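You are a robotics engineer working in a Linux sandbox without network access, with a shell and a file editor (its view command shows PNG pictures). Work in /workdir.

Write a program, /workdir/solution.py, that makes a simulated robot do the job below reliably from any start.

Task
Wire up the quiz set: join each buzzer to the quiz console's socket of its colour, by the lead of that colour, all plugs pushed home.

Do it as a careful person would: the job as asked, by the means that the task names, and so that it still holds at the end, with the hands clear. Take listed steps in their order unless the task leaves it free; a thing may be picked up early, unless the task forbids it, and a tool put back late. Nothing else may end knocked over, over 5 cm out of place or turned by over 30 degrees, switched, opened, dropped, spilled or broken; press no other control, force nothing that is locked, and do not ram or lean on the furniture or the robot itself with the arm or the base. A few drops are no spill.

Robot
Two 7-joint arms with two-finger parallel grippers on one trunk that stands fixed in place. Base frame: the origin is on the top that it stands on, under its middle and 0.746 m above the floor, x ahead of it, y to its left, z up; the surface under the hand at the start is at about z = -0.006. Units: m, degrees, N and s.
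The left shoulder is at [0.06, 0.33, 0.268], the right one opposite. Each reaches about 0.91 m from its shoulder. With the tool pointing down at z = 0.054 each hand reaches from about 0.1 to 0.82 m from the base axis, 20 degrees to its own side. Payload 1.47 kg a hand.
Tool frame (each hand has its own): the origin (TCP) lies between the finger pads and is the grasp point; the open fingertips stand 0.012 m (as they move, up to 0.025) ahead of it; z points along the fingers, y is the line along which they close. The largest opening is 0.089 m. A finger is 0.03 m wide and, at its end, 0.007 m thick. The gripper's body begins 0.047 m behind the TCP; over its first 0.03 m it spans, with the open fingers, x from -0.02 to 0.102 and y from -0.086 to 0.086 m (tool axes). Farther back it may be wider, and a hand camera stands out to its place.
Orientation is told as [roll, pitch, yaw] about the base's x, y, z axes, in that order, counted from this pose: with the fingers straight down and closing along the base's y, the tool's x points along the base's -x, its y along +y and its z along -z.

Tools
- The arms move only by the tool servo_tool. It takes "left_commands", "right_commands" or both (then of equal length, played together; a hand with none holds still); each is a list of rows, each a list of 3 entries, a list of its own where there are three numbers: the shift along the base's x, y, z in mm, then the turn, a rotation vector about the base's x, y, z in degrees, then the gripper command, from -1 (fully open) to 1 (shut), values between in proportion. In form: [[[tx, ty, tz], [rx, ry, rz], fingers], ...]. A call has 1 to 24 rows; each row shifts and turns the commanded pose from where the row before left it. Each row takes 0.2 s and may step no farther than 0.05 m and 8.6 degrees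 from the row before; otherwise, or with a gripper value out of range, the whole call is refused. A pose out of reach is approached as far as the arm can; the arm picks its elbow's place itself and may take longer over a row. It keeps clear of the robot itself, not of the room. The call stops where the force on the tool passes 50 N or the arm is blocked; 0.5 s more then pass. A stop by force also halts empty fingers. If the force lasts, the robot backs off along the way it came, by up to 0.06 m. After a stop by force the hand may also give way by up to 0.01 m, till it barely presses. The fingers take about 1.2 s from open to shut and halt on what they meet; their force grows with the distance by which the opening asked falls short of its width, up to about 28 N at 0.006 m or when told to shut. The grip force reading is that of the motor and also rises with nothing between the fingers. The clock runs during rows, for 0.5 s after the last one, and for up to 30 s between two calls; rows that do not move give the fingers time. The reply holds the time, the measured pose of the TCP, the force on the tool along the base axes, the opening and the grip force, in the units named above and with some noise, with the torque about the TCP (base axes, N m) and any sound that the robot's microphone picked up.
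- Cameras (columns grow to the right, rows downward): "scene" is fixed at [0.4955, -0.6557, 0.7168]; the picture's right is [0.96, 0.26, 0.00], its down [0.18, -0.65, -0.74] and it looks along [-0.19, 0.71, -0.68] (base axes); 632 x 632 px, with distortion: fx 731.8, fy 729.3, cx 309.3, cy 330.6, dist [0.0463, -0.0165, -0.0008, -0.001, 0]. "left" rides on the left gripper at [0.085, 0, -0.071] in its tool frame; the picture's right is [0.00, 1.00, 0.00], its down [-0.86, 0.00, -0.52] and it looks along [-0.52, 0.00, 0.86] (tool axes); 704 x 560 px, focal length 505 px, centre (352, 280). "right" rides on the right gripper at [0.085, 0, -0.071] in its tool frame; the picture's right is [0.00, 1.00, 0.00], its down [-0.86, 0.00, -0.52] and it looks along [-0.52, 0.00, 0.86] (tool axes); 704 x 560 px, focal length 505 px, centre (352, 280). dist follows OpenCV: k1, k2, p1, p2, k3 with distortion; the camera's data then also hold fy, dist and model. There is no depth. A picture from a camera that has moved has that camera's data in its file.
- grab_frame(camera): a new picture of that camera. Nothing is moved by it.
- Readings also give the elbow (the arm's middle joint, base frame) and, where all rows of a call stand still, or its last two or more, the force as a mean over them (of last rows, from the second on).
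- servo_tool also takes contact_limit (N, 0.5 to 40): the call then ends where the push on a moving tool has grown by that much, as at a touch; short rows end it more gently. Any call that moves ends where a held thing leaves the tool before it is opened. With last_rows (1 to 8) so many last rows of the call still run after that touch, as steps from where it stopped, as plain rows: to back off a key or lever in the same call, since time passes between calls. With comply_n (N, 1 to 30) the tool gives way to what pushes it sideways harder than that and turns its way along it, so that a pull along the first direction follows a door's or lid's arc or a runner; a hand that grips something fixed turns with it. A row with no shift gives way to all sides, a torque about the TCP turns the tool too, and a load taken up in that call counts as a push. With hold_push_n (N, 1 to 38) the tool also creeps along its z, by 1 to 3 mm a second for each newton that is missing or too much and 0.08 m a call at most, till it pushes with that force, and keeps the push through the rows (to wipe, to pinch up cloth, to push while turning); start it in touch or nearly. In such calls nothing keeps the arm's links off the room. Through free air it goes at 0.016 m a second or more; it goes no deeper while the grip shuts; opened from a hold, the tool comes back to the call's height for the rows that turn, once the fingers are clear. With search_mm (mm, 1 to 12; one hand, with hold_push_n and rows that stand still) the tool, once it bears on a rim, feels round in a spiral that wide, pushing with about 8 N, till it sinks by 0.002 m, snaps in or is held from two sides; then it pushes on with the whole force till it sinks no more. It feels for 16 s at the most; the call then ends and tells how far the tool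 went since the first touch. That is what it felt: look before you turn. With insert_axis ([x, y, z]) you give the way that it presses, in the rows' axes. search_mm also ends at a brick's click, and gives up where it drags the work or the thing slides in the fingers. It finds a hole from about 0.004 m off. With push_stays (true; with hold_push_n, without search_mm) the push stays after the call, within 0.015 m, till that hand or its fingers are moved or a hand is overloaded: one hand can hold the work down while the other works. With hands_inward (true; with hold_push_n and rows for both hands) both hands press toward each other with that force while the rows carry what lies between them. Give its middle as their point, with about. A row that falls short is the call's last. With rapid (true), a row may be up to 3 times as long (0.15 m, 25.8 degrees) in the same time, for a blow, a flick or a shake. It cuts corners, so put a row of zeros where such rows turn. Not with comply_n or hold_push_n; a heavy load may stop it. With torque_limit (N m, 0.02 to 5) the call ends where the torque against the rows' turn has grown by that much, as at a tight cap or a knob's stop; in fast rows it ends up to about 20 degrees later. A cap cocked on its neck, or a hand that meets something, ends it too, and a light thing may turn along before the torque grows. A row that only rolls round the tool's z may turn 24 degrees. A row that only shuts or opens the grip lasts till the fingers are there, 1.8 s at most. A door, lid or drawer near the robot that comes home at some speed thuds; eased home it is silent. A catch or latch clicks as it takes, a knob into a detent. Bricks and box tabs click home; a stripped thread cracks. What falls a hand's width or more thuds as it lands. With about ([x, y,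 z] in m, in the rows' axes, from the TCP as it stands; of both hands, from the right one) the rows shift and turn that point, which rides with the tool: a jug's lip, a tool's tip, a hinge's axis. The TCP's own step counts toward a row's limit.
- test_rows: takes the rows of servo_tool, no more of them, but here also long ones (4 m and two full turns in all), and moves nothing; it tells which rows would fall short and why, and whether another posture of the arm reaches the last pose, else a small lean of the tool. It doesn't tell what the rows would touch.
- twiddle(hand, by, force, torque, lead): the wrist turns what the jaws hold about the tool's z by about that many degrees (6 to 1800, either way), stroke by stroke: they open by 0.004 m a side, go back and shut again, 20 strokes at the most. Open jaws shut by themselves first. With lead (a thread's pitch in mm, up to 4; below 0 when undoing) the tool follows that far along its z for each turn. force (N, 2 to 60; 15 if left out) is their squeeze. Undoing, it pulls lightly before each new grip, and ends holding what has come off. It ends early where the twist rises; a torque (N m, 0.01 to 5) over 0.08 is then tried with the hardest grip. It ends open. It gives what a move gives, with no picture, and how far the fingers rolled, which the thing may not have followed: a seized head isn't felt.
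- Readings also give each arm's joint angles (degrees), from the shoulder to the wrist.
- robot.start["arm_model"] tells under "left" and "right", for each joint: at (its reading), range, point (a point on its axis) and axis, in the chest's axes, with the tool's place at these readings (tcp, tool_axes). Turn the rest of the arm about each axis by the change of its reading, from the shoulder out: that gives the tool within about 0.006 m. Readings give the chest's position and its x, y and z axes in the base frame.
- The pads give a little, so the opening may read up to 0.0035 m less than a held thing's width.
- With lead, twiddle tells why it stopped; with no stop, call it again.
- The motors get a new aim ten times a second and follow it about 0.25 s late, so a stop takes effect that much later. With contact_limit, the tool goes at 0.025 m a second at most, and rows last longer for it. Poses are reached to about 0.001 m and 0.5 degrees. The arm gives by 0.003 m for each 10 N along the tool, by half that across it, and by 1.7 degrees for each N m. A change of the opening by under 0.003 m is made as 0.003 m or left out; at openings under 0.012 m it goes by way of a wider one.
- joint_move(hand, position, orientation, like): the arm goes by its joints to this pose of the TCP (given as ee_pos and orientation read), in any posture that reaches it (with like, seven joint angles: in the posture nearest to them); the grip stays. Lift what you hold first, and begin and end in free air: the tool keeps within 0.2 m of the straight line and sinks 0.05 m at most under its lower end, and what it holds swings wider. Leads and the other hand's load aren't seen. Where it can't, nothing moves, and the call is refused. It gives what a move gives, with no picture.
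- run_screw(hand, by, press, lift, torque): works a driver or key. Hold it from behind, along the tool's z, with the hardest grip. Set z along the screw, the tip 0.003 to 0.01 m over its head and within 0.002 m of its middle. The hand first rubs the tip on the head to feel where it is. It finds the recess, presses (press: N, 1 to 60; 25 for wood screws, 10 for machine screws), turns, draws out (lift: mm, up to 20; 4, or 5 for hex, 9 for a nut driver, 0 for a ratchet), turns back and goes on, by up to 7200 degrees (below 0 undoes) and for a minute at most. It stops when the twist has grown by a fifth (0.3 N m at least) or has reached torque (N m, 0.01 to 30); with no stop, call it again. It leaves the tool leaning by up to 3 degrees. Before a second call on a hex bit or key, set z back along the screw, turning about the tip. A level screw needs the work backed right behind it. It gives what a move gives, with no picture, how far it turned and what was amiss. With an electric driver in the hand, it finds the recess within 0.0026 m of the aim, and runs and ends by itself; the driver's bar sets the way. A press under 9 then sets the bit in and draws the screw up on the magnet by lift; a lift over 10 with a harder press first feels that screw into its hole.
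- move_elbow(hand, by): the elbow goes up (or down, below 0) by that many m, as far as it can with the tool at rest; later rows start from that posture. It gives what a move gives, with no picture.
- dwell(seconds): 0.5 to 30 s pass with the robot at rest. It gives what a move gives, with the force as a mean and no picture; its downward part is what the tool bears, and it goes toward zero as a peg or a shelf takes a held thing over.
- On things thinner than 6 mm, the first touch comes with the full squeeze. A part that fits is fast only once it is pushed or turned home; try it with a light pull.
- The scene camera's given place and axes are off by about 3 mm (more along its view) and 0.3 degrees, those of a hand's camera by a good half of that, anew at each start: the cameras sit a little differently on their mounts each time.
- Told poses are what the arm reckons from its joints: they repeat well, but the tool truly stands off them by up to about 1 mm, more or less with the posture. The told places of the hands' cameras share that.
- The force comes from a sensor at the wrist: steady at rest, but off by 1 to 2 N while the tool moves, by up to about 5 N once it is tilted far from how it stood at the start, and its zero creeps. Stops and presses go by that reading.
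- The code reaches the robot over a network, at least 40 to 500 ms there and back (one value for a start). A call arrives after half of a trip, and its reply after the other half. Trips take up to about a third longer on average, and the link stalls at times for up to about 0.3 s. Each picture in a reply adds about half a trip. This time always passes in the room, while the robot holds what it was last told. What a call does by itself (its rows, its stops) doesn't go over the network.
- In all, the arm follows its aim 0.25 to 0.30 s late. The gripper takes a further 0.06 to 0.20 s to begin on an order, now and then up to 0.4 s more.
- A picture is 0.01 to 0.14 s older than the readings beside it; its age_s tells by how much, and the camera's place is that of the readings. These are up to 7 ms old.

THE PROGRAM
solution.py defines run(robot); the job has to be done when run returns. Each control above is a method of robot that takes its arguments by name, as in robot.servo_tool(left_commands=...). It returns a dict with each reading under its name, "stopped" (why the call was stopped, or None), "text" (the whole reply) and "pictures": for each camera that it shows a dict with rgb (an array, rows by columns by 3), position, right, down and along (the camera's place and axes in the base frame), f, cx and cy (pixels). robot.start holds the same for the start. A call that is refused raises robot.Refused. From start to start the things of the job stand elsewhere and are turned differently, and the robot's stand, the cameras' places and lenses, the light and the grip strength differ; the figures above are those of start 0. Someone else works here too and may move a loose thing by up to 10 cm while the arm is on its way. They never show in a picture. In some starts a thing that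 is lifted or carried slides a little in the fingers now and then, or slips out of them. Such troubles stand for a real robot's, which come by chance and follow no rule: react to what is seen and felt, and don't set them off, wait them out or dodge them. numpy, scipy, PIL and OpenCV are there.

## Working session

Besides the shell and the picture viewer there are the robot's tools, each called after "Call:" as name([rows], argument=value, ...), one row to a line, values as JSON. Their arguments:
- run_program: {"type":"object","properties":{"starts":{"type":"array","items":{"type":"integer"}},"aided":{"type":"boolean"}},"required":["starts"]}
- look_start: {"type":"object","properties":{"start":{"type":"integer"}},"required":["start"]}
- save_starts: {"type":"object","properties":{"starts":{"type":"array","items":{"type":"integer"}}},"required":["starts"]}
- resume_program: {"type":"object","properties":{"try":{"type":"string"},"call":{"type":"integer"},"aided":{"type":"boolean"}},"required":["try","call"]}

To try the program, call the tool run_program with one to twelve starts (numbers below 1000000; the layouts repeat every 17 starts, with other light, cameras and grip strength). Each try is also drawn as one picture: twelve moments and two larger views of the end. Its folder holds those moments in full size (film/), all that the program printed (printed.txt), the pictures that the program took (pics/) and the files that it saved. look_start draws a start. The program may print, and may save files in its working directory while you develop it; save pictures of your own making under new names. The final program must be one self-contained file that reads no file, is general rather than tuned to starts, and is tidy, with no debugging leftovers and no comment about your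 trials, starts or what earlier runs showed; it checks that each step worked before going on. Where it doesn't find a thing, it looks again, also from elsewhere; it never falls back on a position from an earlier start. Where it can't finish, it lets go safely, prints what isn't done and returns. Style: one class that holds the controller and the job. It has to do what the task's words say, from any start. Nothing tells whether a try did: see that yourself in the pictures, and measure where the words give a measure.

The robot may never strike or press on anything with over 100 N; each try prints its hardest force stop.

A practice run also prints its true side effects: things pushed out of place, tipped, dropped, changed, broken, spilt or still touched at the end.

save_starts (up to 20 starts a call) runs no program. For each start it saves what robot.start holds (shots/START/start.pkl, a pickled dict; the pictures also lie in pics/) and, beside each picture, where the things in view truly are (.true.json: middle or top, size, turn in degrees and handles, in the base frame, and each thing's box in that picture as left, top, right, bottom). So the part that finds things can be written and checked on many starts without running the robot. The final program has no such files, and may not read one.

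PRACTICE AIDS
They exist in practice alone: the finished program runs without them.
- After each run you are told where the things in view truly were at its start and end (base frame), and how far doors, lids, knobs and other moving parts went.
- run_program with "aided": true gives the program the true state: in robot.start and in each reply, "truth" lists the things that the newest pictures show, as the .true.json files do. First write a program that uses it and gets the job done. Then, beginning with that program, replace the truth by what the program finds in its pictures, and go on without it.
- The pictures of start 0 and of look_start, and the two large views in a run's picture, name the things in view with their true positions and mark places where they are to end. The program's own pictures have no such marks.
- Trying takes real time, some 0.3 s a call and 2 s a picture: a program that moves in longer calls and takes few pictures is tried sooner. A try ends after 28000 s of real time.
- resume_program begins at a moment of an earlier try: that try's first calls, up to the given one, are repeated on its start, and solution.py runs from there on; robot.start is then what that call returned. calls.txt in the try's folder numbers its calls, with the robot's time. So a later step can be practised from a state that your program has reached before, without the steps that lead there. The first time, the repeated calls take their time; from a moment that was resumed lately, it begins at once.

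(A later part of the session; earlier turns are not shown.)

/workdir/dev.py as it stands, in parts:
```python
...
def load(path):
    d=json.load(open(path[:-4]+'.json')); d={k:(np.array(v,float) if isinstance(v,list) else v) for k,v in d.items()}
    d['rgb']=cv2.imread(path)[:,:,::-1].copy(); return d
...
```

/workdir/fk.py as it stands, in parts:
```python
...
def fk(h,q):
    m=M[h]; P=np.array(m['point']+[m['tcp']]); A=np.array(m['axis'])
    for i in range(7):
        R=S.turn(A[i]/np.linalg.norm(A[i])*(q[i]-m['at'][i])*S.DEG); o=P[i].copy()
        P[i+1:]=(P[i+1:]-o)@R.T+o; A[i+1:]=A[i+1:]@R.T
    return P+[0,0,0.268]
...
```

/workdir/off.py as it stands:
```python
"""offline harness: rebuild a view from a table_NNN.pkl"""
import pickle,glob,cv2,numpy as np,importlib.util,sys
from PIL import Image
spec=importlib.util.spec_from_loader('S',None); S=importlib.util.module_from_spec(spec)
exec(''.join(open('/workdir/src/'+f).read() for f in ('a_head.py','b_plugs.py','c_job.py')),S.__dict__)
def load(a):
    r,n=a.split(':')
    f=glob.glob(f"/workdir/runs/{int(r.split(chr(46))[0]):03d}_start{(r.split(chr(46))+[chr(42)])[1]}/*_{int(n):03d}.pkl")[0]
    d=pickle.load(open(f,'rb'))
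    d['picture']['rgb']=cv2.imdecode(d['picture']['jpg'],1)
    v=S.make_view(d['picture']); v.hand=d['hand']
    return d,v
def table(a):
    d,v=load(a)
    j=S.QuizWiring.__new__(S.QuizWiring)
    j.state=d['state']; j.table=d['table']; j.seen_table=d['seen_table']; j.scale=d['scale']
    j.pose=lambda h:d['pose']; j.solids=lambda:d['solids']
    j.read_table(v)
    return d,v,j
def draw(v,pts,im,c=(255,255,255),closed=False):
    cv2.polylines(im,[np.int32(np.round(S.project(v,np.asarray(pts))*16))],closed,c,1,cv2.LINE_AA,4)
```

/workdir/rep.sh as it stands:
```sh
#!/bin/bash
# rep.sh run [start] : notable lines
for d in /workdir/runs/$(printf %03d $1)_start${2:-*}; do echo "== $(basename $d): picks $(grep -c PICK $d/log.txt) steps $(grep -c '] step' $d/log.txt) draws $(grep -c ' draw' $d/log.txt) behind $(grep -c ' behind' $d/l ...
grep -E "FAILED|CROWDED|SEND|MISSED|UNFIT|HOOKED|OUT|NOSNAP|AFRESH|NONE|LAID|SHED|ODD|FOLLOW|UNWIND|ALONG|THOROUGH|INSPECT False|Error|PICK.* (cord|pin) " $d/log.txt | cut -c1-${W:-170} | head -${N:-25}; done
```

Call:
run_program(starts=[1003,1004,1005,1006,1007,1008,1009,1010,1011,1012,1018,1019], aided=false)

```text
start 1003: the program ran to its end; ended at 748 s after 377 calls; force stops 0; side effects: none; picture: runs/024_start1003/film.png
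truly, at the start (base frame, m): yellow lead middle [0.247, 0.342, -0.004]; yellow plug middle [0.393, 0.335, 0.001], turned -73.0 degrees; yellow plug middle [0.351, 0.408, 0.001], turned -93.0 degrees; red lead middle [0.338, 0.21, -0.004]; red plug middle [0.461, 0.197, 0.001], turned -89.0 degrees; red plug middle [0.484, 0.216, 0.001], turned -92.0 degrees; blue lead middle [0.215, 0.04, -0.001]; blue plug middle [0.35, 0.103, 0.001], turned -76.0 degrees; blue plug middle [0.319, 0.047, 0.001], turned -68.0 degrees; green lead middle [0.25, -0.051, -0.003]; green plug middle [0.405, -0.118, 0.001], turned -111.0 degrees; green plug middle [0.31, -0.119, 0.001], turned -120.0 degrees
truly, at the end (base frame, m): yellow lead middle [0.36, 0.229, 0.004]; yellow plug middle [0.492, 0.17, 0.022], turned -93.0 degrees; yellow plug middle [0.497, 0.299, 0.022], turned -93.0 degrees; red lead middle [0.375, 0.284, 0.006]; red plug middle [0.49, 0.123, 0.022], turned -93.0 degrees; red plug middle [0.503, 0.434, 0.022], turned -93.0 degrees; blue plug middle [0.488, 0.076, 0.022], turned -92.0 degrees
All eight plugs are home.

start 1004: the program ran to its end; ended at 640 s after 374 calls; force stops 0; side effects: none; picture: runs/024_start1004/film.png
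truly, at the start (base frame, m): yellow lead middle [0.727, 0.207, -0.004]; yellow plug middle [0.667, 0.12, 0.001], turned -174.0 degrees; yellow plug middle [0.758, 0.04, 0.001], turned -172.0 degrees; red lead middle [0.429, 0.122, -0.003]; red plug middle [0.445, -0.011, 0.001], turned -158.0 degrees; red plug middle [0.51, 0.018, 0.001], turned -156.0 degrees; blue lead middle [0.295, 0.11, -0.003]; blue plug middle [0.382, 0.018, 0.001], turned -155.0 degrees; blue plug middle [0.328, -0.019, 0.001], turned -150.0 degrees; green lead middle [0.187, 0.157, -0.002]; green plug middle [0.18, 0.043, 0.001], turned 141.0 degrees; green plug middle [0.136, 0.031, 0.001], turned 178.0 degrees
truly, at the end (base frame, m): yellow lead middle [0.569, 0.051, 0.005]; yellow plug middle [0.516, -0.087, 0.022], turned -175.0 degrees; yellow plug middle [0.645, -0.075, 0.022], turned -175.0 degrees; red lead middle [0.58, 0.014, 0.004]; red plug middle [0.469, -0.091, 0.022], turned -175.0 degrees; red plug middle [0.779, -0.062, 0.022], turned -174.0 degrees; blue lead middle [0.281, 0.0, 0.006]; blue plug middle [0.422, -0.095, 0.022], turned -175.0 degrees; blue plug middle [0.112, -0.12, 0.022], turned -175.0 degrees; green lead middle [0.29, 0.026, 0.005]; green plug middle [0.375, -0.099, 0.022], turned -175.0 degrees; green plug middle [0.246, -0.109, 0.022], turned -175.0 degrees
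All eight plugs are home.

start 1005: the program ran to its end; ended at 727 s after 380 calls; force stops 0; side effects: none; picture: runs/024_start1005/film.png
truly, at the start (base frame, m): yellow lead middle [0.238, 0.098, -0.004]; yellow plug middle [0.32, 0.118, 0.0], turned -28.0 degrees; yellow plug middle [0.364, 0.217, 0.0], turned -45.0 degrees; red lead middle [0.264, -0.022, -0.001]; red plug middle [0.341, 0.014, 0.0], turned -49.0 degrees; red plug middle [0.401, 0.081, 0.0], turned -45.0 degrees; blue lead middle [0.269, -0.1, -0.004]; blue plug middle [0.395, -0.048, 0.0], turned -74.0 degrees; blue plug middle [0.403, -0.127, 0.0], turned -84.0 degrees; green lead middle [0.26, -0.266, -0.004]; green plug middle [0.386, -0.277, 0.0], turned -124.0 degrees; green plug middle [0.377, -0.357, 0.0], turned -105.0 degrees
truly, at the end (base frame, m): yellow lead middle [0.325, 0.052, 0.006]; yellow plug middle [0.44, 0.155, 0.023], turned -85.0 degrees; red lead middle [0.324, 0.123, 0.005]; red plug middle [0.429, 0.29, 0.023], turned -85.0 degrees; blue lead middle [0.35, -0.229, 0.005]; blue plug middle [0.483, -0.378, 0.023], turned -86.0 degrees; green lead middle [0.335, -0.2, 0.003]
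All eight plugs are home.

start 1006: the program ran to its end; ended at 610 s after 331 calls; force stops 0; side effects: none; picture: runs/024_start1006/film.png
truly, at the start (base frame, m): yellow lead middle [0.245, 0.312, -0.006]; yellow plug middle [0.402, 0.274, -0.001], turned -84.0 degrees; yellow plug middle [0.348, 0.354, -0.001], turned -97.0 degrees; red lead middle [0.233, 0.107, -0.006]; red plug middle [0.347, 0.03, -0.001], turned -105.0 degrees; red plug middle [0.363, 0.103, -0.001], turned -114.0 degrees; blue lead middle [0.224, -0.023, -0.004]; blue plug middle [0.362, -0.021, -0.001], turned -104.0 degrees; blue plug middle [0.335, -0.048, -0.001], turned -87.0 degrees; green lead middle [0.241, -0.33, -0.006]; green plug middle [0.387, -0.276, -0.001], turned -88.0 degrees; green plug middle [0.358, -0.383, -0.001], turned -80.0 degrees
truly, at the end (base frame, m): yellow lead middle [0.293, 0.155, 0.003]; yellow plug middle [0.427, 0.198, 0.022], turned -93.0 degrees; red lead middle [0.307, 0.181, 0.003]; red plug middle [0.433, 0.333, 0.022], turned -93.0 degrees; blue lead middle [0.291, -0.174, 0.003]; blue plug middle [0.402, -0.336, 0.022], turned -93.0 degrees; green lead middle [0.277, -0.132, 0.003]; green plug middle [0.409, -0.201, 0.022], turned -93.0 degrees
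All eight plugs are home.

start 1007: the program ran to its end; ended at 680 s after 353 calls; force stops 0; side effects: none; picture: runs/024_start1007/film.png
truly, at the start (base frame, m): yellow lead middle [0.162, 0.154, -0.007]; yellow plug middle [0.289, 0.119, -0.002], turned -94.0 degrees; yellow plug middle [0.28, 0.194, -0.002], turned -94.0 degrees; red lead middle [0.334, -0.012, -0.007]; red plug middle [0.444, -0.083, -0.002], turned -111.0 degrees; red plug middle [0.469, -0.018, -0.002], turned -110.0 degrees; blue lead middle [0.236, -0.295, -0.007]; blue plug middle [0.343, -0.277, -0.002], turned -99.0 degrees; blue plug middle [0.373, -0.304, -0.002], turned -83.0 degrees; green lead middle [0.267, -0.533, -0.007]; green plug middle [0.396, -0.423, -0.002], turned -65.0 degrees; green plug middle [0.364, -0.528, -0.002], turned -42.0 degrees
truly, at the end (base frame, m): yellow lead middle [0.355, -0.002, 0.002]; yellow plug middle [0.486, 0.052, 0.019], turned -95.0 degrees; red lead middle [0.37, 0.037, 0.0]; red plug middle [0.498, 0.186, 0.019], turned -95.0 degrees; blue lead middle [0.341, -0.31, 0.001]; blue plug middle [0.441, -0.481, 0.019], turned -95.0 degrees; green lead middle [0.383, -0.224, 0.02]; green plug middle [0.464, -0.218, 0.019], turned -95.0 degrees; green plug middle [0.452, -0.347, 0.019], turned -95.0 degrees
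All eight plugs are home.

start 1008: the program ran to its end; ended at 677 s after 319 calls; force stops 0; side effects: none; picture: runs/024_start1008/film.png
truly, at the start (base frame, m): yellow lead middle [0.27, 0.429, 0.002]; yellow plug middle [0.389, 0.309, 0.007], turned -128.0 degrees; yellow plug middle [0.344, 0.406, 0.007], turned -145.0 degrees; red lead middle [0.239, 0.158, 0.004]; red plug middle [0.363, 0.154, 0.007], turned -70.0 degrees; red plug middle [0.362, 0.189, 0.007], turned -88.0 degrees; blue lead middle [0.241, 0.02, 0.002]; blue plug middle [0.377, 0.056, 0.007], turned -87.0 degrees; blue plug middle [0.364, -0.065, 0.007], turned -96.0 degrees; green lead middle [0.219, -0.164, 0.002]; green plug middle [0.305, -0.131, 0.007], turned -94.0 degrees; green plug middle [0.374, -0.14, 0.007], turned -64.0 degrees
truly, at the end (base frame, m): yellow lead middle [0.334, 0.239, 0.01]; yellow plug middle [0.453, 0.149, 0.029], turned -96.0 degrees; yellow plug middle [0.466, 0.275, 0.029], turned -96.0 degrees; red lead middle [0.343, 0.266, 0.014]; red plug middle [0.448, 0.1, 0.029], turned -96.0 degrees; red plug middle [0.48, 0.409, 0.029], turned -96.0 degrees; blue lead middle [0.308, -0.087, 0.014]; blue plug middle [0.443, 0.051, 0.029], turned -96.0 degrees; blue plug middle [0.41, -0.257, 0.029], turned -96.0 degrees; green lead middle [0.322, -0.056, 0.012]; green plug middle [0.424, -0.123, 0.029], turned -96.0 degrees; green plug middle [0.438, 0.003, 0.029], turned -96.0 degrees
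All eight plugs are home.

start 1009: the program ran to its end; ended at 973 s after 466 calls; force stops 0; side effects: none; picture: runs/024_start1009/film.png
truly, at the start (base frame, m): yellow lead middle [0.777, -0.038, -0.003]; yellow plug middle [0.806, -0.194, 0.002], turned -140.0 degrees; yellow plug middle [0.858, -0.111, 0.002], turned -160.0 degrees; red lead middle [0.636, 0.01, -0.002]; red plug middle [0.591, -0.115, 0.002], turned 175.0 degrees; red plug middle [0.661, -0.122, 0.002], turned 176.0 degrees; blue lead middle [0.496, 0.025, -0.001]; blue plug middle [0.517, -0.062, 0.002], turned 153.0 degrees; blue plug middle [0.462, -0.13, 0.002], turned 174.0 degrees; green lead middle [0.206, 0.124, -0.003]; green plug middle [0.235, -0.027, 0.002], turned -175.0 degrees; green plug middle [0.134, 0.015, 0.002], turned 161.0 degrees
truly, at the end (base frame, m): yellow lead middle [0.659, -0.074, 0.01]; yellow plug middle [0.58, -0.2, 0.023], turned 175.0 degrees; yellow plug middle [0.707, -0.211, 0.023], turned 175.0 degrees; red lead middle [0.693, -0.094, 0.006]; red plug middle [0.532, -0.196, 0.023], turned 174.0 degrees; red plug middle [0.842, -0.223, 0.023], turned 175.0 degrees; blue lead middle [0.342, -0.062, 0.006]; blue plug middle [0.484, -0.191, 0.023], turned 175.0 degrees; blue plug middle [0.175, -0.162, 0.023], turned 175.0 degrees; green lead middle [0.409, -0.05, 0.006]; green plug middle [0.436, -0.187, 0.023], turned 175.0 degrees; green plug middle [0.309, -0.175, 0.023], turned 175.0 degrees
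All eight plugs are home.

start 1010: the program ran to its end; ended at 617 s after 303 calls; force stops 0; side effects: none; picture: runs/024_start1010/film.png
truly, at the start (base frame, m): yellow lead middle [0.268, 0.39, -0.004]; yellow plug middle [0.413, 0.344, 0.001], turned -82.0 degrees; yellow plug middle [0.38, 0.443, 0.001], turned -92.0 degrees; red lead middle [0.211, 0.219, -0.004]; red plug middle [0.284, 0.117, 0.001], turned -119.0 degrees; red plug middle [0.341, 0.186, 0.001], turned -126.0 degrees; blue lead middle [0.239, -0.033, -0.001]; blue plug middle [0.35, 0.039, 0.001], turned -71.0 degrees; blue plug middle [0.373, -0.027, 0.001], turned -75.0 degrees; green lead middle [0.27, -0.164, -0.002]; green plug middle [0.369, -0.084, 0.002], turned -78.0 degrees; green plug middle [0.419, -0.22, 0.001], turned -105.0 degrees
truly, at the end (base frame, m): yellow lead middle [0.361, 0.24, 0.004]; yellow plug middle [0.487, 0.156, 0.022], turned -93.0 degrees; yellow plug middle [0.492, 0.285, 0.022], turned -93.0 degrees; red lead middle [0.379, 0.271, 0.004]; red plug middle [0.485, 0.109, 0.022], turned -93.0 degrees; red plug middle [0.499, 0.42, 0.022], turned -93.0 degrees; blue lead middle [0.359, -0.082, 0.006]; blue plug middle [0.483, 0.061, 0.022], turned -92.0 degrees; blue plug middle [0.467, -0.249, 0.022], turned -93.0 degrees; green lead middle [0.358, -0.055, 0.004]; green plug middle [0.48, 0.014, 0.022], turned -93.0 degrees; green plug middle [0.473, -0.115, 0.022], turned -93.0 degrees
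All eight plugs are home.

start 1011: the program ran to its end; ended at 537 s after 274 calls; force stops 0; side effects: none; picture: runs/024_start1011/film.png
truly, at the start (base frame, m): yellow lead middle [0.258, 0.277, 0.002]; yellow plug middle [0.382, 0.301, 0.005], turned -65.0 degrees; yellow plug middle [0.363, 0.367, 0.005], turned -63.0 degrees; red lead middle [0.257, 0.215, 0.001]; red plug middle [0.384, 0.181, 0.005], turned -90.0 degrees; red plug middle [0.386, 0.249, 0.005], turned -87.0 degrees; blue lead middle [0.278, 0.054, 0.002]; blue plug middle [0.39, 0.039, 0.005], turned -132.0 degrees; blue plug middle [0.389, -0.063, 0.005], turned -128.0 degrees; green lead middle [0.296, -0.313, 0.001]; green plug middle [0.445, -0.248, 0.005], turned -96.0 degrees; green plug middle [0.413, -0.4, 0.005], turned -104.0 degrees
truly, at the end (base frame, m): yellow lead middle [0.324, 0.182, 0.008]; yellow plug middle [0.454, 0.104, 0.026], turned -84.0 degrees; yellow plug middle [0.44, 0.231, 0.026], turned -84.0 degrees; red lead middle [0.328, 0.196, 0.018]; red plug middle [0.459, 0.056, 0.026], turned -84.0 degrees; red plug middle [0.426, 0.366, 0.026], turned -84.0 degrees; blue lead middle [0.365, -0.155, 0.008]; blue plug middle [0.464, 0.009, 0.026], turned -84.0 degrees; blue plug middle [0.496, -0.301, 0.026], turned -84.0 degrees; green lead middle [0.347, -0.133, 0.008]; green plug middle [0.469, -0.039, 0.026], turned -84.0 degrees; green plug middle [0.482, -0.166, 0.026], turned -84.0 degrees
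All eight plugs are home.

start 1012: the program ran to its end; ended at 585 s after 328 calls; force stops 0; side effects: none; picture: runs/024_start1012/film.png
truly, at the start (base frame, m): yellow lead middle [0.191, 0.092, -0.005]; yellow plug middle [0.259, 0.14, -0.001], turned -33.0 degrees; yellow plug middle [0.317, 0.182, -0.001], turned -50.0 degrees; red lead middle [0.273, -0.013, -0.005]; red plug middle [0.407, -0.013, -0.001], turned -87.0 degrees; red plug middle [0.386, 0.046, -0.001], turned -83.0 degrees; blue lead middle [0.218, -0.218, -0.006]; blue plug middle [0.327, -0.129, -0.001], turned -71.0 degrees; blue plug middle [0.358, -0.236, -0.001], turned -71.0 degrees; green lead middle [0.191, -0.504, -0.006]; green plug middle [0.238, -0.388, -0.001], turned -43.0 degrees; green plug middle [0.322, -0.435, -0.001], turned -41.0 degrees
truly, at the end (base frame, m): yellow lead middle [0.311, 0.062, 0.002]; yellow plug middle [0.436, -0.022, 0.021], turned -92.0 degrees; yellow plug middle [0.44, 0.105, 0.021], turned -92.0 degrees; red lead middle [0.322, 0.082, 0.005]; red plug middle [0.435, -0.07, 0.021], turned -92.0 degrees; red plug middle [0.444, 0.24, 0.021], turned -91.0 degrees; blue lead middle [0.311, -0.266, 0.002]; blue plug middle [0.433, -0.119, 0.021], turned -91.0 degrees; blue plug middle [0.422, -0.43, 0.02], turned -92.0 degrees; green lead middle [0.299, -0.214, 0.004]; green plug middle [0.431, -0.168, 0.021], turned -92.0 degrees; green plug middle [0.427, -0.295, 0.021], turned -92.0 degrees
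All eight plugs are home.

start 1018: the program ran to its end; ended at 700 s after 347 calls; force stops 0; side effects: none; picture: runs/024_start1018/film.png
truly, at the start (base frame, m): yellow lead middle [0.262, 0.358, -0.003]; yellow plug middle [0.348, 0.29, 0.001], turned -120.0 degrees; yellow plug middle [0.38, 0.289, 0.001], turned -124.0 degrees; red lead middle [0.332, 0.051, -0.003]; red plug middle [0.443, -0.076, 0.001], turned -127.0 degrees; red plug middle [0.416, 0.025, 0.001], turned -149.0 degrees; blue lead middle [0.252, -0.158, -0.003]; blue plug middle [0.325, -0.086, 0.001], turned -72.0 degrees; blue plug middle [0.389, -0.105, 0.001], turned -55.0 degrees; green lead middle [0.256, -0.372, -0.003]; green plug middle [0.319, -0.329, 0.001], turned -101.0 degrees; green plug middle [0.411, -0.335, 0.001], turned -67.0 degrees
truly, at the end (base frame, m): yellow lead middle [0.348, 0.076, 0.012]; yellow plug middle [0.447, 0.179, 0.022], turned 96.0 degrees; yellow plug middle [0.462, 0.049, 0.022], turned -84.0 degrees; red lead middle [0.383, 0.112, 0.026]; red plug middle [0.434, 0.313, 0.022], turned -84.0 degrees; red plug middle [0.467, 0.003, 0.022], turned -84.0 degrees; blue lead middle [0.405, -0.155, 0.023]; blue plug middle [0.471, -0.042, 0.022], turned -85.0 degrees; blue plug middle [0.501, -0.353, 0.022], turned -85.0 degrees; green lead middle [0.389, -0.187, 0.009]; green plug middle [0.487, -0.219, 0.022], turned -85.0 degrees; green plug middle [0.476, -0.089, 0.022], turned -84.0 degrees
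All eight plugs are home.

start 1019: the program ran to its end; ended at 587 s after 319 calls; force stops 1, the hardest at 62 N; side effects: none; picture: runs/024_start1019/film.png
truly, at the start (base frame, m): yellow lead middle [0.219, 0.207, -0.007]; yellow plug middle [0.358, 0.196, -0.003], turned -77.0 degrees; yellow plug middle [0.327, 0.255, -0.003], turned -87.0 degrees; red lead middle [0.271, 0.013, -0.006]; red plug middle [0.404, 0.011, -0.003], turned -75.0 degrees; red plug middle [0.385, 0.079, -0.003], turned -75.0 degrees; blue lead middle [0.213, -0.102, -0.007]; blue plug middle [0.344, -0.075, -0.002], turned -95.0 degrees; blue plug middle [0.339, -0.147, -0.003], turned -96.0 degrees; green lead middle [0.291, -0.319, -0.007]; green plug middle [0.422, -0.298, -0.003], turned -97.0 degrees; green plug middle [0.415, -0.39, -0.003], turned -106.0 degrees
truly, at the end (base frame, m): yellow lead middle [0.32, 0.191, 0.006]; yellow plug middle [0.446, 0.223, 0.019], turned -88.0 degrees; red lead middle [0.343, 0.174, 0.001]; red plug middle [0.442, 0.358, 0.019], turned -88.0 degrees; blue lead middle [0.368, -0.119, 0.002]; green lead middle [0.331, -0.112, -0.002]
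All eight plugs are home.
```

```bash
cd /workdir; cp -r src src_024; N=30 ./rep.sh 24
```

```text
== 024_start1003: picks 10 steps 14 draws 1 behind 7 surveys 1 [748s c377] END real 1312
[409s c214] PICK#26 ok l red cord (393,191,20|0,0,24) None o20 c2.8  dz 0.6 w 3.6
[423s c219]   LAID (293,196,115|0,0,17)
[574s c299]   ALONG
[603s c312] PICK#36 ok l blue cord (328,29,19|0,0,65) None o20 c2.9  dz 1.7 w 3.6
[621s c317]   LAID (170,130,113|0,0,52)
[622s c319]   ALONG
== 024_start1004: picks 10 steps 12 draws 2 behind 6 surveys 1 [640s c374] END real 1205
[442s c260] PICK#34 ok l red pin (523,-8,20|0,0,292) None o14 c2.9  dz 1.1 w 6.1
[453s c266]   LAID (562,-7,115|0,0,275)
[516s c301]   MISSED right (761,-51,114|4,-21,276) at (759,-44,115|4,-21,276) [ 15  51  13  68 -21  42 -62] []
[535s c312] PICK#41 ok l yellow cord (715,63,20|0,0,321) None o20 c3.1  dz 1.0 w 5.7
[551s c318]   LAID (728,141,114|0,0,265)
== 024_start1005: picks 12 steps 13 draws 6 behind 3 surveys 2 [727s c380] END real 1298
[445s c246]   ALONG
[451s c250]   FOLLOW [('blue', array([218.4,   1.9,  -5.4]), 51)]
[467s c258] PICK#34 ok l blue cord (228,-47,18|0,0,104) None o20 c3.2  dz 1.0 w 3.4
[476s c261]   SEND left {} None heard pop F [1.  0.7 0.2] w 0.0034
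[482s c264]   LAID (189,-69,112|0,0,8)
[503s c274] PICK#36 ok r blue cord (308,-52,18|0,0,406) None o20 c3.1  dz 0.3 w 3.4
[516s c279]   LAID (210,-72,112|0,0,418)
[600s c315]   seat#42 blue console NONE
[604s c319] INSPECT False
[623s c329] PICK#46 ok r blue pin (335,48,18|0,0,85) None o20 c2.7  dz 0.5 w 6.5
[642s c335]   LAID (390,-70,111|0,0,30)
[652s c339]   UNWIND right [ 114   12 -141  126    8   64  133] [-64 -12  36 126   8  64 134] (440,-508,232|0,0,15) (440,-508,232|0,0,15) None
== 024_start1006: picks 9 steps 12 draws 3 behind 4 surveys 1 [610s c331] END real 1053
[427s c235]   ALONG
[527s c286] PICK#37 ok r blue cord (276,-62,17|0,0,396) None o20 c2.8  dz 0.7 w 3.9
[540s c292]   LAID (223,-89,111|0,0,384)
== 024_start1007: picks 13 steps 15 draws 5 behind 3 surveys 1 [680s c353] END real 1205
[478s c249] PICK#31 ok r green pin (418,-419,16|0,0,17) None o14 c2.7  dz 0.4 w 5.9
[492s c254]   LAID (413,-292,111|0,0,-5)
[504s c263] PICK#33 ok r green pin (395,-310,16|0,0,5) None o20 c3.4  dz 0.8 w 5.9
[516s c269]   LAID (414,-292,110|0,0,-5)
[527s c278] PICK#35 ok r green pin (398,-316,16|0,0,-2) None o20 c4.2  dz 0.7 w 5.9
[539s c284]   LAID (413,-292,110|0,0,-5)
[559s c294] PICK#37 ok r green pin (399,-319,16|0,0,353) None o14 c4.8  dz 0.7 w 5.7
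[570s c299]   LAID (414,-293,110|0,0,355)
[571s c301]   ALONG
[586s c310] PICK#40 ok r green cord (284,-313,16|0,0,368) None o20 c4.3  dz 0.6 w 3.2
[593s c311]   SEND right {'contact_limit': 11} LIMIT heard None F [ 2.6 -5.5 -1.4] w 0.0032
[601s c316]   LAID (330,-248,110|0,0,380)
== 024_start1008: picks 9 steps 9 draws 3 behind 4 surveys 1 [677s c319] END real 1111
[331s c163]   SEND right {'contact_limit': 11} LIMIT heard None F [ 6.6 -4.  -0.7] w 0.0143
[460s c222]   UNWIND right [ 120   13 -140  126   10   65 -137] [ -60  -14   40  126   10   65 -137] (461,-452,240|0,0,292) (461,-452,241|0,0,292) None
[551s c258]   SEND left {'contact_limit': 11} LIMIT heard None F [ 5.7  2.3 -2.9] w 0.0143
[565s c263]   LAID (369,231,120|0,0,-6)
== 024_start1009: picks 15 steps 23 draws 4 behind 5 surveys 1 [973s c466] END real 1621
[338s c165] PICK#21 ok r blue cord (440,-57,20|0,0,316) None o20 c2.9  dz 0.3 w 3.6
[345s c166]   SEND right {'contact_limit': 11} LIMIT heard None F [-3.3 -4.7 -0.6] w 0.0036
[354s c171]   LAID (501,-24,114|-1,1,315)
[400s c191]   LAID (737,-128,114|-2,-10,290)
[495s c243] PICK#29 ok l blue cord (637,8,20|0,0,262) None o20 c3.6  dz 0.4 w 3.6
[512s c248]   LAID (556,162,114|0,0,273)
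[575s c273]   MISSED right (485,-176,115|1,0,265) at (485,-170,116|1,0,265) [ -5   6  25 130  -2  43 -63] []
[599s c291]   ALONG
[627s c304] PICK#38 ok l yellow cord (785,26,24|-10,-17,331) None o20 c4.4  dz -0.5 w 3.6
[646s c309]   LAID (551,-77,114|-10,-17,312)
[648s c311]   ALONG
[755s c368]   ALONG
[767s c374]   ALONG
[785s c382] PICK#50 FAILED r blue pin (500,-116,20|0,0,273) None o20 c3.2  dz 2.8 w 43.6
[790s c386]   ALONG
[825s c400] PICK#54 ok l blue cord (450,54,20|0,0,246) None o20 c3.7  dz 0.6 w 3.6
[844s c405]   LAID (234,-48,114|0,0,216)
[866s c416] PICK#56 ok r blue cord (304,-26,20|0,0,265) None o20 c3.9  dz 0.4 w 3.6
[883s c421]   LAID (460,22,114|0,0,255)
== 024_start1010: picks 8 steps 10 draws 0 behind 4 surveys 1 [617s c303] END real 1047
[275s c143]   SEND right {} the held thing left the tool; the commanded pose is now the measured o heard None F [-1.7  0.2  0.1] w 0.0075
== 024_start1011: picks 10 steps 12 draws 0 behind 1 surveys 1 [537s c274] END real 1010
[236s c126] PICK#20 FAILED r green barrel (398,-397,24|0,0,345) ('buzzer', 0) o26 c1.1  dz 16.3 w 25.9
[432s c227] PICK#31 ok l red cord (314,108,24|0,0,302) None o20 c3.0  dz 0.2 w 4.1
[449s c232]   LAID (160,14,118|0,0,271)
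== 024_start1012: picks 9 steps 11 draws 2 behind 4 surveys 1 [585s c328] END real 1009
[472s c266] PICK#35 ok r green pin (340,-454,17|0,0,308) None o20 c2.5  dz 0.4 w 6.0
[487s c272]   LAID (321,-451,112|0,0,358)
== 024_start1018: picks 12 steps 14 draws 3 behind 2 surveys 3 [700s c347] END real 1298
[210s c109] PICK#18 ok r green cord (357,-354,20|0,0,44) None o20 c2.7  dz 0.4 w 3.9
[226s c114]   LAID (390,-206,114|0,0,69)
[315s c164] PICK#23 ok l yellow pin (401,275,20|0,0,326) None o20 c2.5  dz 0.4 w 5.6
[326s c169]   LAID (399,245,115|-1,0,365)
[481s c249] PICK#31 ok r red cord (382,93,20|0,0,284) None o20 c2.9  dz 0.4 w 3.6
[495s c254]   LAID (297,154,115|0,0,295)
[612s c305] PICK#40 FAILED l red barrel (418,-71,20|0,0,-4) ('buzzer', 0) o20 c1.1  dz 10.0 w 43.1
== 024_start1019: picks 11 steps 13 draws 1 behind 2 surveys 2 [587s c319] END real 1202
[380s c217] PICK#28 ok l red cord (297,98,16|0,0,-36) None o14 c3.0  dz 0.6 w 3.5
[394s c222]   LAID (272,217,111|0,0,-20)
[397s c225]   SEND left {} the force on the tool passed its limit at 62 N (the readings are from heard None F [ 8.1 -3.7 -7.9] w 0.068
[397s c225]   MISSED left (266,288,282|0,13,2) at (288,232,165|-4,2,-15) [  34  -44  -14  163   -6   60 -168] []
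[446s c249]   ALONG
[455s c255]   FOLLOW [('green', array([ 409.2, -323.1,   -6.4]), 81)]
[466s c262] PICK#35 ok r green cord (305,-238,16|0,0,351) None o20 c3.6  dz 0.5 w 3.5
[483s c267]   LAID (385,-50,110|0,0,372)
[501s c277] PICK#37 ok l green cord (392,-72,16|0,0,20) None o14 c3.3  dz 0.3 w 3.5
[515s c282]   LAID (390,-203,110|0,0,12)
```

```bash
cd /workdir && for d in runs/024_*; do echo $d $(grep -E " seat#" $d/log.txt | tail -8 | awk '{print $NF}') "| snaps" $(grep -cE " (push|behind) .* snap " $d/log.txt) "| peak" $(grep -oE "peak [0-9]+" $d/log.txt | awk '{print $2}' | sort -n | tail -1); done
```

```text
runs/024_start1003 0.1 -0.0 0.2 0.3 0.2 0.4 0.3 0.1 | snaps 8 | peak 27
runs/024_start1004 0.1 0.4 0.2 0.2 0.3 0.1 -0.3 1.1 | snaps 8 | peak 28
runs/024_start1005 0.1 0.1 0.2 0.2 0.3 0.0 0.3 0.0 | snaps 9 | peak 27
runs/024_start1006 0.4 0.1 0.0 0.1 0.1 0.3 -0.1 -0.1 | snaps 8 | peak 30
runs/024_start1007 0.0 0.5 0.3 0.3 0.2 0.0 -0.0 0.1 | snaps 8 | peak 26
runs/024_start1008 0.2 0.1 -0.2 -0.0 -0.0 -0.1 0.1 0.1 | snaps 8 | peak 29
runs/024_start1009 0.7 0.6 0.4 0.2 0.1 0.1 0.2 1.6 | snaps 8 | peak 27
runs/024_start1010 0.2 -0.1 -0.1 0.3 1.7 0.3 0.1 -0.1 | snaps 8 | peak 28
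runs/024_start1011 0.3 -0.1 0.1 0.4 0.3 0.5 0.2 0.2 | snaps 8 | peak 26
runs/024_start1012 0.2 -0.1 0.2 0.4 0.2 0.1 -0.1 0.0 | snaps 8 | peak 27
runs/024_start1018 -0.1 0.2 -0.0 -0.0 -0.2 0.1 0.2 -0.0 | snaps 8 | peak 26
runs/024_start1019 0.4 0.2 0.0 0.0 1.5 0.1 0.2 -0.1 | snaps 8 | peak 27
```

```bash
cd /workdir && grep -E "^\[(3[6-9][0-9]|4[0-4][0-9])s" runs/024_start1019/log.txt | cut -c1-220; sed -n 216,230p runs/024_start1019/calls.txt | cut -c1-260; ls runs/024_start1019 runs/024_start1019/film | head -120 | tr '\n' ' '; echo; grep -E "^\[(4[3-9][0-9]|5[0-2][0-9])s" runs/024_start1005/log.txt | cut -c1-220; sed -n 255,266p runs/024_start1005/calls.txt | cut -c1-260
```

```text
[361s c206]   behind blue buzzer 9.2 snap peak 27
[361s c206] step r green barrel (402,-385,16|0,0,344) buzzer 0.73
[363s c208]  look#27 r g(0.376,-0.304;-60|1.8)
[363s c208] step l red cord (340,75,16|0,0,-4) None 2.69
[367s c210]   tuck right -0.33 -> -0.14 
[370s c212]  look#28 l r(0.393,0.080;8|1.6)
[380s c217] PICK#28 ok l red cord (297,98,16|0,0,-36) None o14 c3.0  dz 0.6 w 3.5
[394s c222]   LAID (272,217,111|0,0,-20)
[395s c224]  look#29 l
[395s c224] survey 
[397s c225]   SEND left {} the force on the tool passed its limit at 62 N (the readings are from heard None F [ 8.1 -3.7 -7.9] w 0.068
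[397s c225]   MISSED left (266,288,282|0,13,2) at (288,232,165|-4,2,-15) [  34  -44  -14  163   -6   60 -168] []
[397s c226]  look#30 l r(0.358,0.251;53|2.2)
[397s c226] step l red cord (326,209,16|0,0,41) None 2.90
[401s c228]  look#31 l r(0.358,0.253;53|2.1)
[409s c233] PICK#31 ok l red barrel (346,237,16|0,0,53) ('buzzer', 0) o26 c1.1  dz 0.4 w 14.0
[413s c234]   draw 59.6
[427s c236]   grip#32 ok  prior [-20.2   0.3  19. ] fit [-20.4   0.1  20.3] 0.2 F0
[443s c247]   push in it sank [27.2 -0.5 -0.6] snap peak 24
[446s c249]   ALONG
216 378.3 s servo_tool
217 379.5 s servo_tool
218 386.9 s servo_tool
219 387.8 s servo_tool
220 390.6 s servo_tool
221 391.6 s servo_tool
222 393.5 s servo_tool
223 394.6 s servo_tool
224 394.7 s grab_frame
225 397.3 s servo_tool
226 397.4 s grab_frame
227 400.7 s servo_tool
228 400.8 s grab_frame
229 403.0 s servo_tool
230 404.2 s servo_tool
runs/024_start1019: calls.txt film film.png grip_011.pkl grip_013.pkl grip_016.pkl grip_019.pkl grip_023.pkl grip_025.pkl grip_032.pkl grip_040.pkl job_0024.bin job_0047.bin job_0071.bin job_0073.bin job_0114.bin job_0138.bin job_0168.bin job_0206.bin job_0208.bin job_0226.bin job_0255.bin job_0269.bin job_0284.bin job_0307.bin log.txt pics printed.txt seat_017.pkl seat_026.pkl seat_041.pkl seat_042.pkl seat_043.pkl seat_044.pkl seat_045.pkl solution.py table_007.pkl table_008.pkl table_009.pkl table_010.pkl table_012.pkl table_014.pkl table_015.pkl table_018.pkl table_022.pkl table_024.pkl table_027.pkl table_028.pkl table_029.pkl table_030.pkl table_031.pkl table_033.pkl table_034.pkl table_035.pkl table_036.pkl table_037.pkl table_038.pkl table_039.pkl  runs/024_start1019/film: 00_0s.png 01_27s.png 02_52s.png 03_84s.png 04_113s.png 05_150s.png 06_177s.png 07_229s.png 08_306s.png 09_380s.png 10_477s.png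 11_587s.png 
[443s c244]   push in it sank [31.2  0.  -0.9] snap peak 23
[445s c246]   ALONG
[448s c248]  look#32 r b(0.403,-0.047;-8|2.2)
[451s c250]   FOLLOW [('blue', array([218.4,   1.9,  -5.4]), 51)]
[451s c250] step l blue cord (229,-50,18|0,0,104) None 3.29
[458s c253]  look#34 l
[467s c258] PICK#34 ok l blue cord (228,-47,18|0,0,104) None o20 c3.2  dz 1.0 w 3.4
[471s c259]   draw 60.6
[476s c261]   SEND left {} None heard pop F [1.  0.7 0.2] w 0.0034
[482s c264]   LAID (189,-69,112|0,0,8)
[483s c266]  look#35 l b(0.376,-0.033;9|1.9)
[483s c266] step r blue cord (305,-54,18|0,0,406) None 3.08
[492s c269]  look#36 r b(0.380,-0.031;8|2.1)
[503s c274] PICK#36 ok r blue cord (308,-52,18|0,0,406) None o20 c3.1  dz 0.3 w 3.4
[516s c279]   LAID (210,-72,112|0,0,418)
[518s c281]  look#37 r b(0.288,-0.023;19|2.1)
[518s c281] step r blue barrel (260,-33,18|0,0,379) buzzer 1.86
[522s c283]   tuck right -0.48 -> -0.11 
[522s c284]  look#38 r b(0.290,-0.023;21|2.0)
255 461.8 s servo_tool
256 464.5 s servo_tool
257 465.5 s servo_tool
258 467.0 s servo_tool
259 471.2 s servo_tool
260 475.2 s servo_tool
261 476.1 s servo_tool
262 479.0 s servo_tool
263 480.3 s servo_tool
264 482.2 s servo_tool
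265 483.3 s servo_tool
266 483.5 s grab_frame
```

```bash
cd /workdir && cat fk.py showpk.py; python3 - <<'E'
import pickle
d=pickle.load(open('/workdir/shots/16/start.pkl','rb'))
for k,v in d['arm_model']['left'].items(): print(k,v)
E
```

```text
from off import *
M=pickle.load(open('/workdir/shots/0/start.pkl','rb'))['arm_model']
def fk(h,q):
    m=M[h]; P=np.array(m['point']+[m['tcp']]); A=np.array(m['axis'])
    for i in range(7):
        R=S.turn(A[i]/np.linalg.norm(A[i])*(q[i]-m['at'][i])*S.DEG); o=P[i].copy()
        P[i+1:]=(P[i+1:]-o)@R.T+o; A[i+1:]=A[i+1:]@R.T
    return P+[0,0,0.268]
def job(r):
    run,st=r.split('.')
    j=S.QuizWiring.__new__(S.QuizWiring); vars(j).update(pickle.load(open(sorted(glob.glob(f"runs/{int(run):03d}_start{st}/job_*.bin"))[-1],'rb')))
    return j
import sys,pickle,cv2,numpy as np
from PIL import Image
# showpk.py out.png cols scale run:n ...
out,cols,sc=sys.argv[1],int(sys.argv[2]),float(sys.argv[3])
import glob
ims=[]
for a in sys.argv[4:]:
    r,n=a.split(':')
    f=glob.glob(f"runs/{int(r.split(chr(46))[0]):03d}_start{(r.split(chr(46))+[chr(42)])[1]}/*_{int(n):03d}.pkl")[0]
    d=pickle.load(open(f,'rb'))
    im=cv2.imdecode(d['picture']['jpg'],1)
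    im=cv2.resize(im,None,fx=sc,fy=sc,interpolation=cv2.INTER_AREA if sc<1 else cv2.INTER_CUBIC)
    cv2.putText(im,a,(3,14),0,0.5,(255,255,255),1)
    ims.append(im)
while len(ims)%cols: ims.append(ims[0]*0)
Image.fromarray(np.vstack([np.hstack(ims[i:i+cols]) for i in range(0,len(ims),cols)])).save(out)
at [62.2, -27.83, -24.06, 121.92, -11.02, 83.87, -138.17]
range [[-175.0, 175.0], [-116.0, 118.0], [-175.0, 175.0], [-3.0, 181.0], [-175.0, 175.0], [-95.0, 178.0], [-175.0, 175.0]]
point [[0.06, 0.33, 0.0], [0.06, 0.33, 0.0], [-0.0038, 0.451, 0.2592], [0.0349, 0.4235, 0.2815], [0.3046, 0.202, 0.3209], [0.3046, 0.202, 0.3209], [0.3612, 0.1512, 0.224]]
axis [[0.0, 0.0, -1.0], [0.8846, 0.4664, 0.0], [0.2177, -0.4129, -0.8844], [0.6396, 0.7448, -0.1903], [-0.7409, 0.6633, 0.1059], [0.667, 0.7451, -0.0003], [-0.0005, 0.0008, 1.0]]
slides [False, False, False, False, False, False, False]
tcp [0.3613, 0.1511, 0.0742]
tool_axes [[-1.0, 0.0002, -0.0005], [0.0002, 1.0, -0.0008], [0.0005, -0.0008, -1.0]]
```

```bash
cd /workdir && python3 showpk.py view/a.png 3 0.7 24.1019:28 24.1019:29 24.1019:30 24.1005:33 24.1005:34 24.1005:35; python3 - <<'E'
from fk import *
np.set_printoptions(precision=3,suppress=True)
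for n in (29,30):
    d,v=load(f'24.1019:{n}'); s=d['state']; q=s['left_joint angles']; print(q,s['left_ee_pos'],s['left_orientation'],s['left_contact_force'],s['left_ft_torque'],s['stopped']); print(fk('left',q)); print('cam',v.eye)
E
```

```text
[36.3, -41.0, -9.9, 169.0, -7.6, 51.9, -166.3] [0.2728, 0.2169, 0.125] [-0.5, 0.2, -19.8] [1.4, -0.6, -0.8] [-0.06, -0.01, -0.06] None
[[ 0.06   0.33   0.268]
 [ 0.06   0.33   0.268]
 [-0.095  0.444  0.489]
 [-0.058  0.428  0.523]
 [ 0.211  0.26   0.372]
 [ 0.211  0.26   0.372]
 [ 0.274  0.218  0.275]
 [ 0.273  0.217  0.125]]
cam [0.194 0.246 0.196]
[33.9, -44.3, -13.9, 163.4, -6.5, 60.2, -167.7] [0.2881, 0.232, 0.1653] [-4.0, 0.6, -14.8] [8.1, -3.7, -7.9] [-0.44, -0.13, -0.34] stopped in row 3 (left hand): the force on the tool passed its limit at 62 N (the readings are from after the stop); the commanded pose is now the measured one
[[ 0.06   0.33   0.268]
 [ 0.06   0.33   0.268]
 [-0.11   0.444  0.478]
 [-0.073  0.434  0.513]
 [ 0.227  0.283  0.411]
 [ 0.227  0.283  0.411]
 [ 0.292  0.242  0.314]
 [ 0.288  0.232  0.165]]
cam [0.208 0.257 0.236]
```

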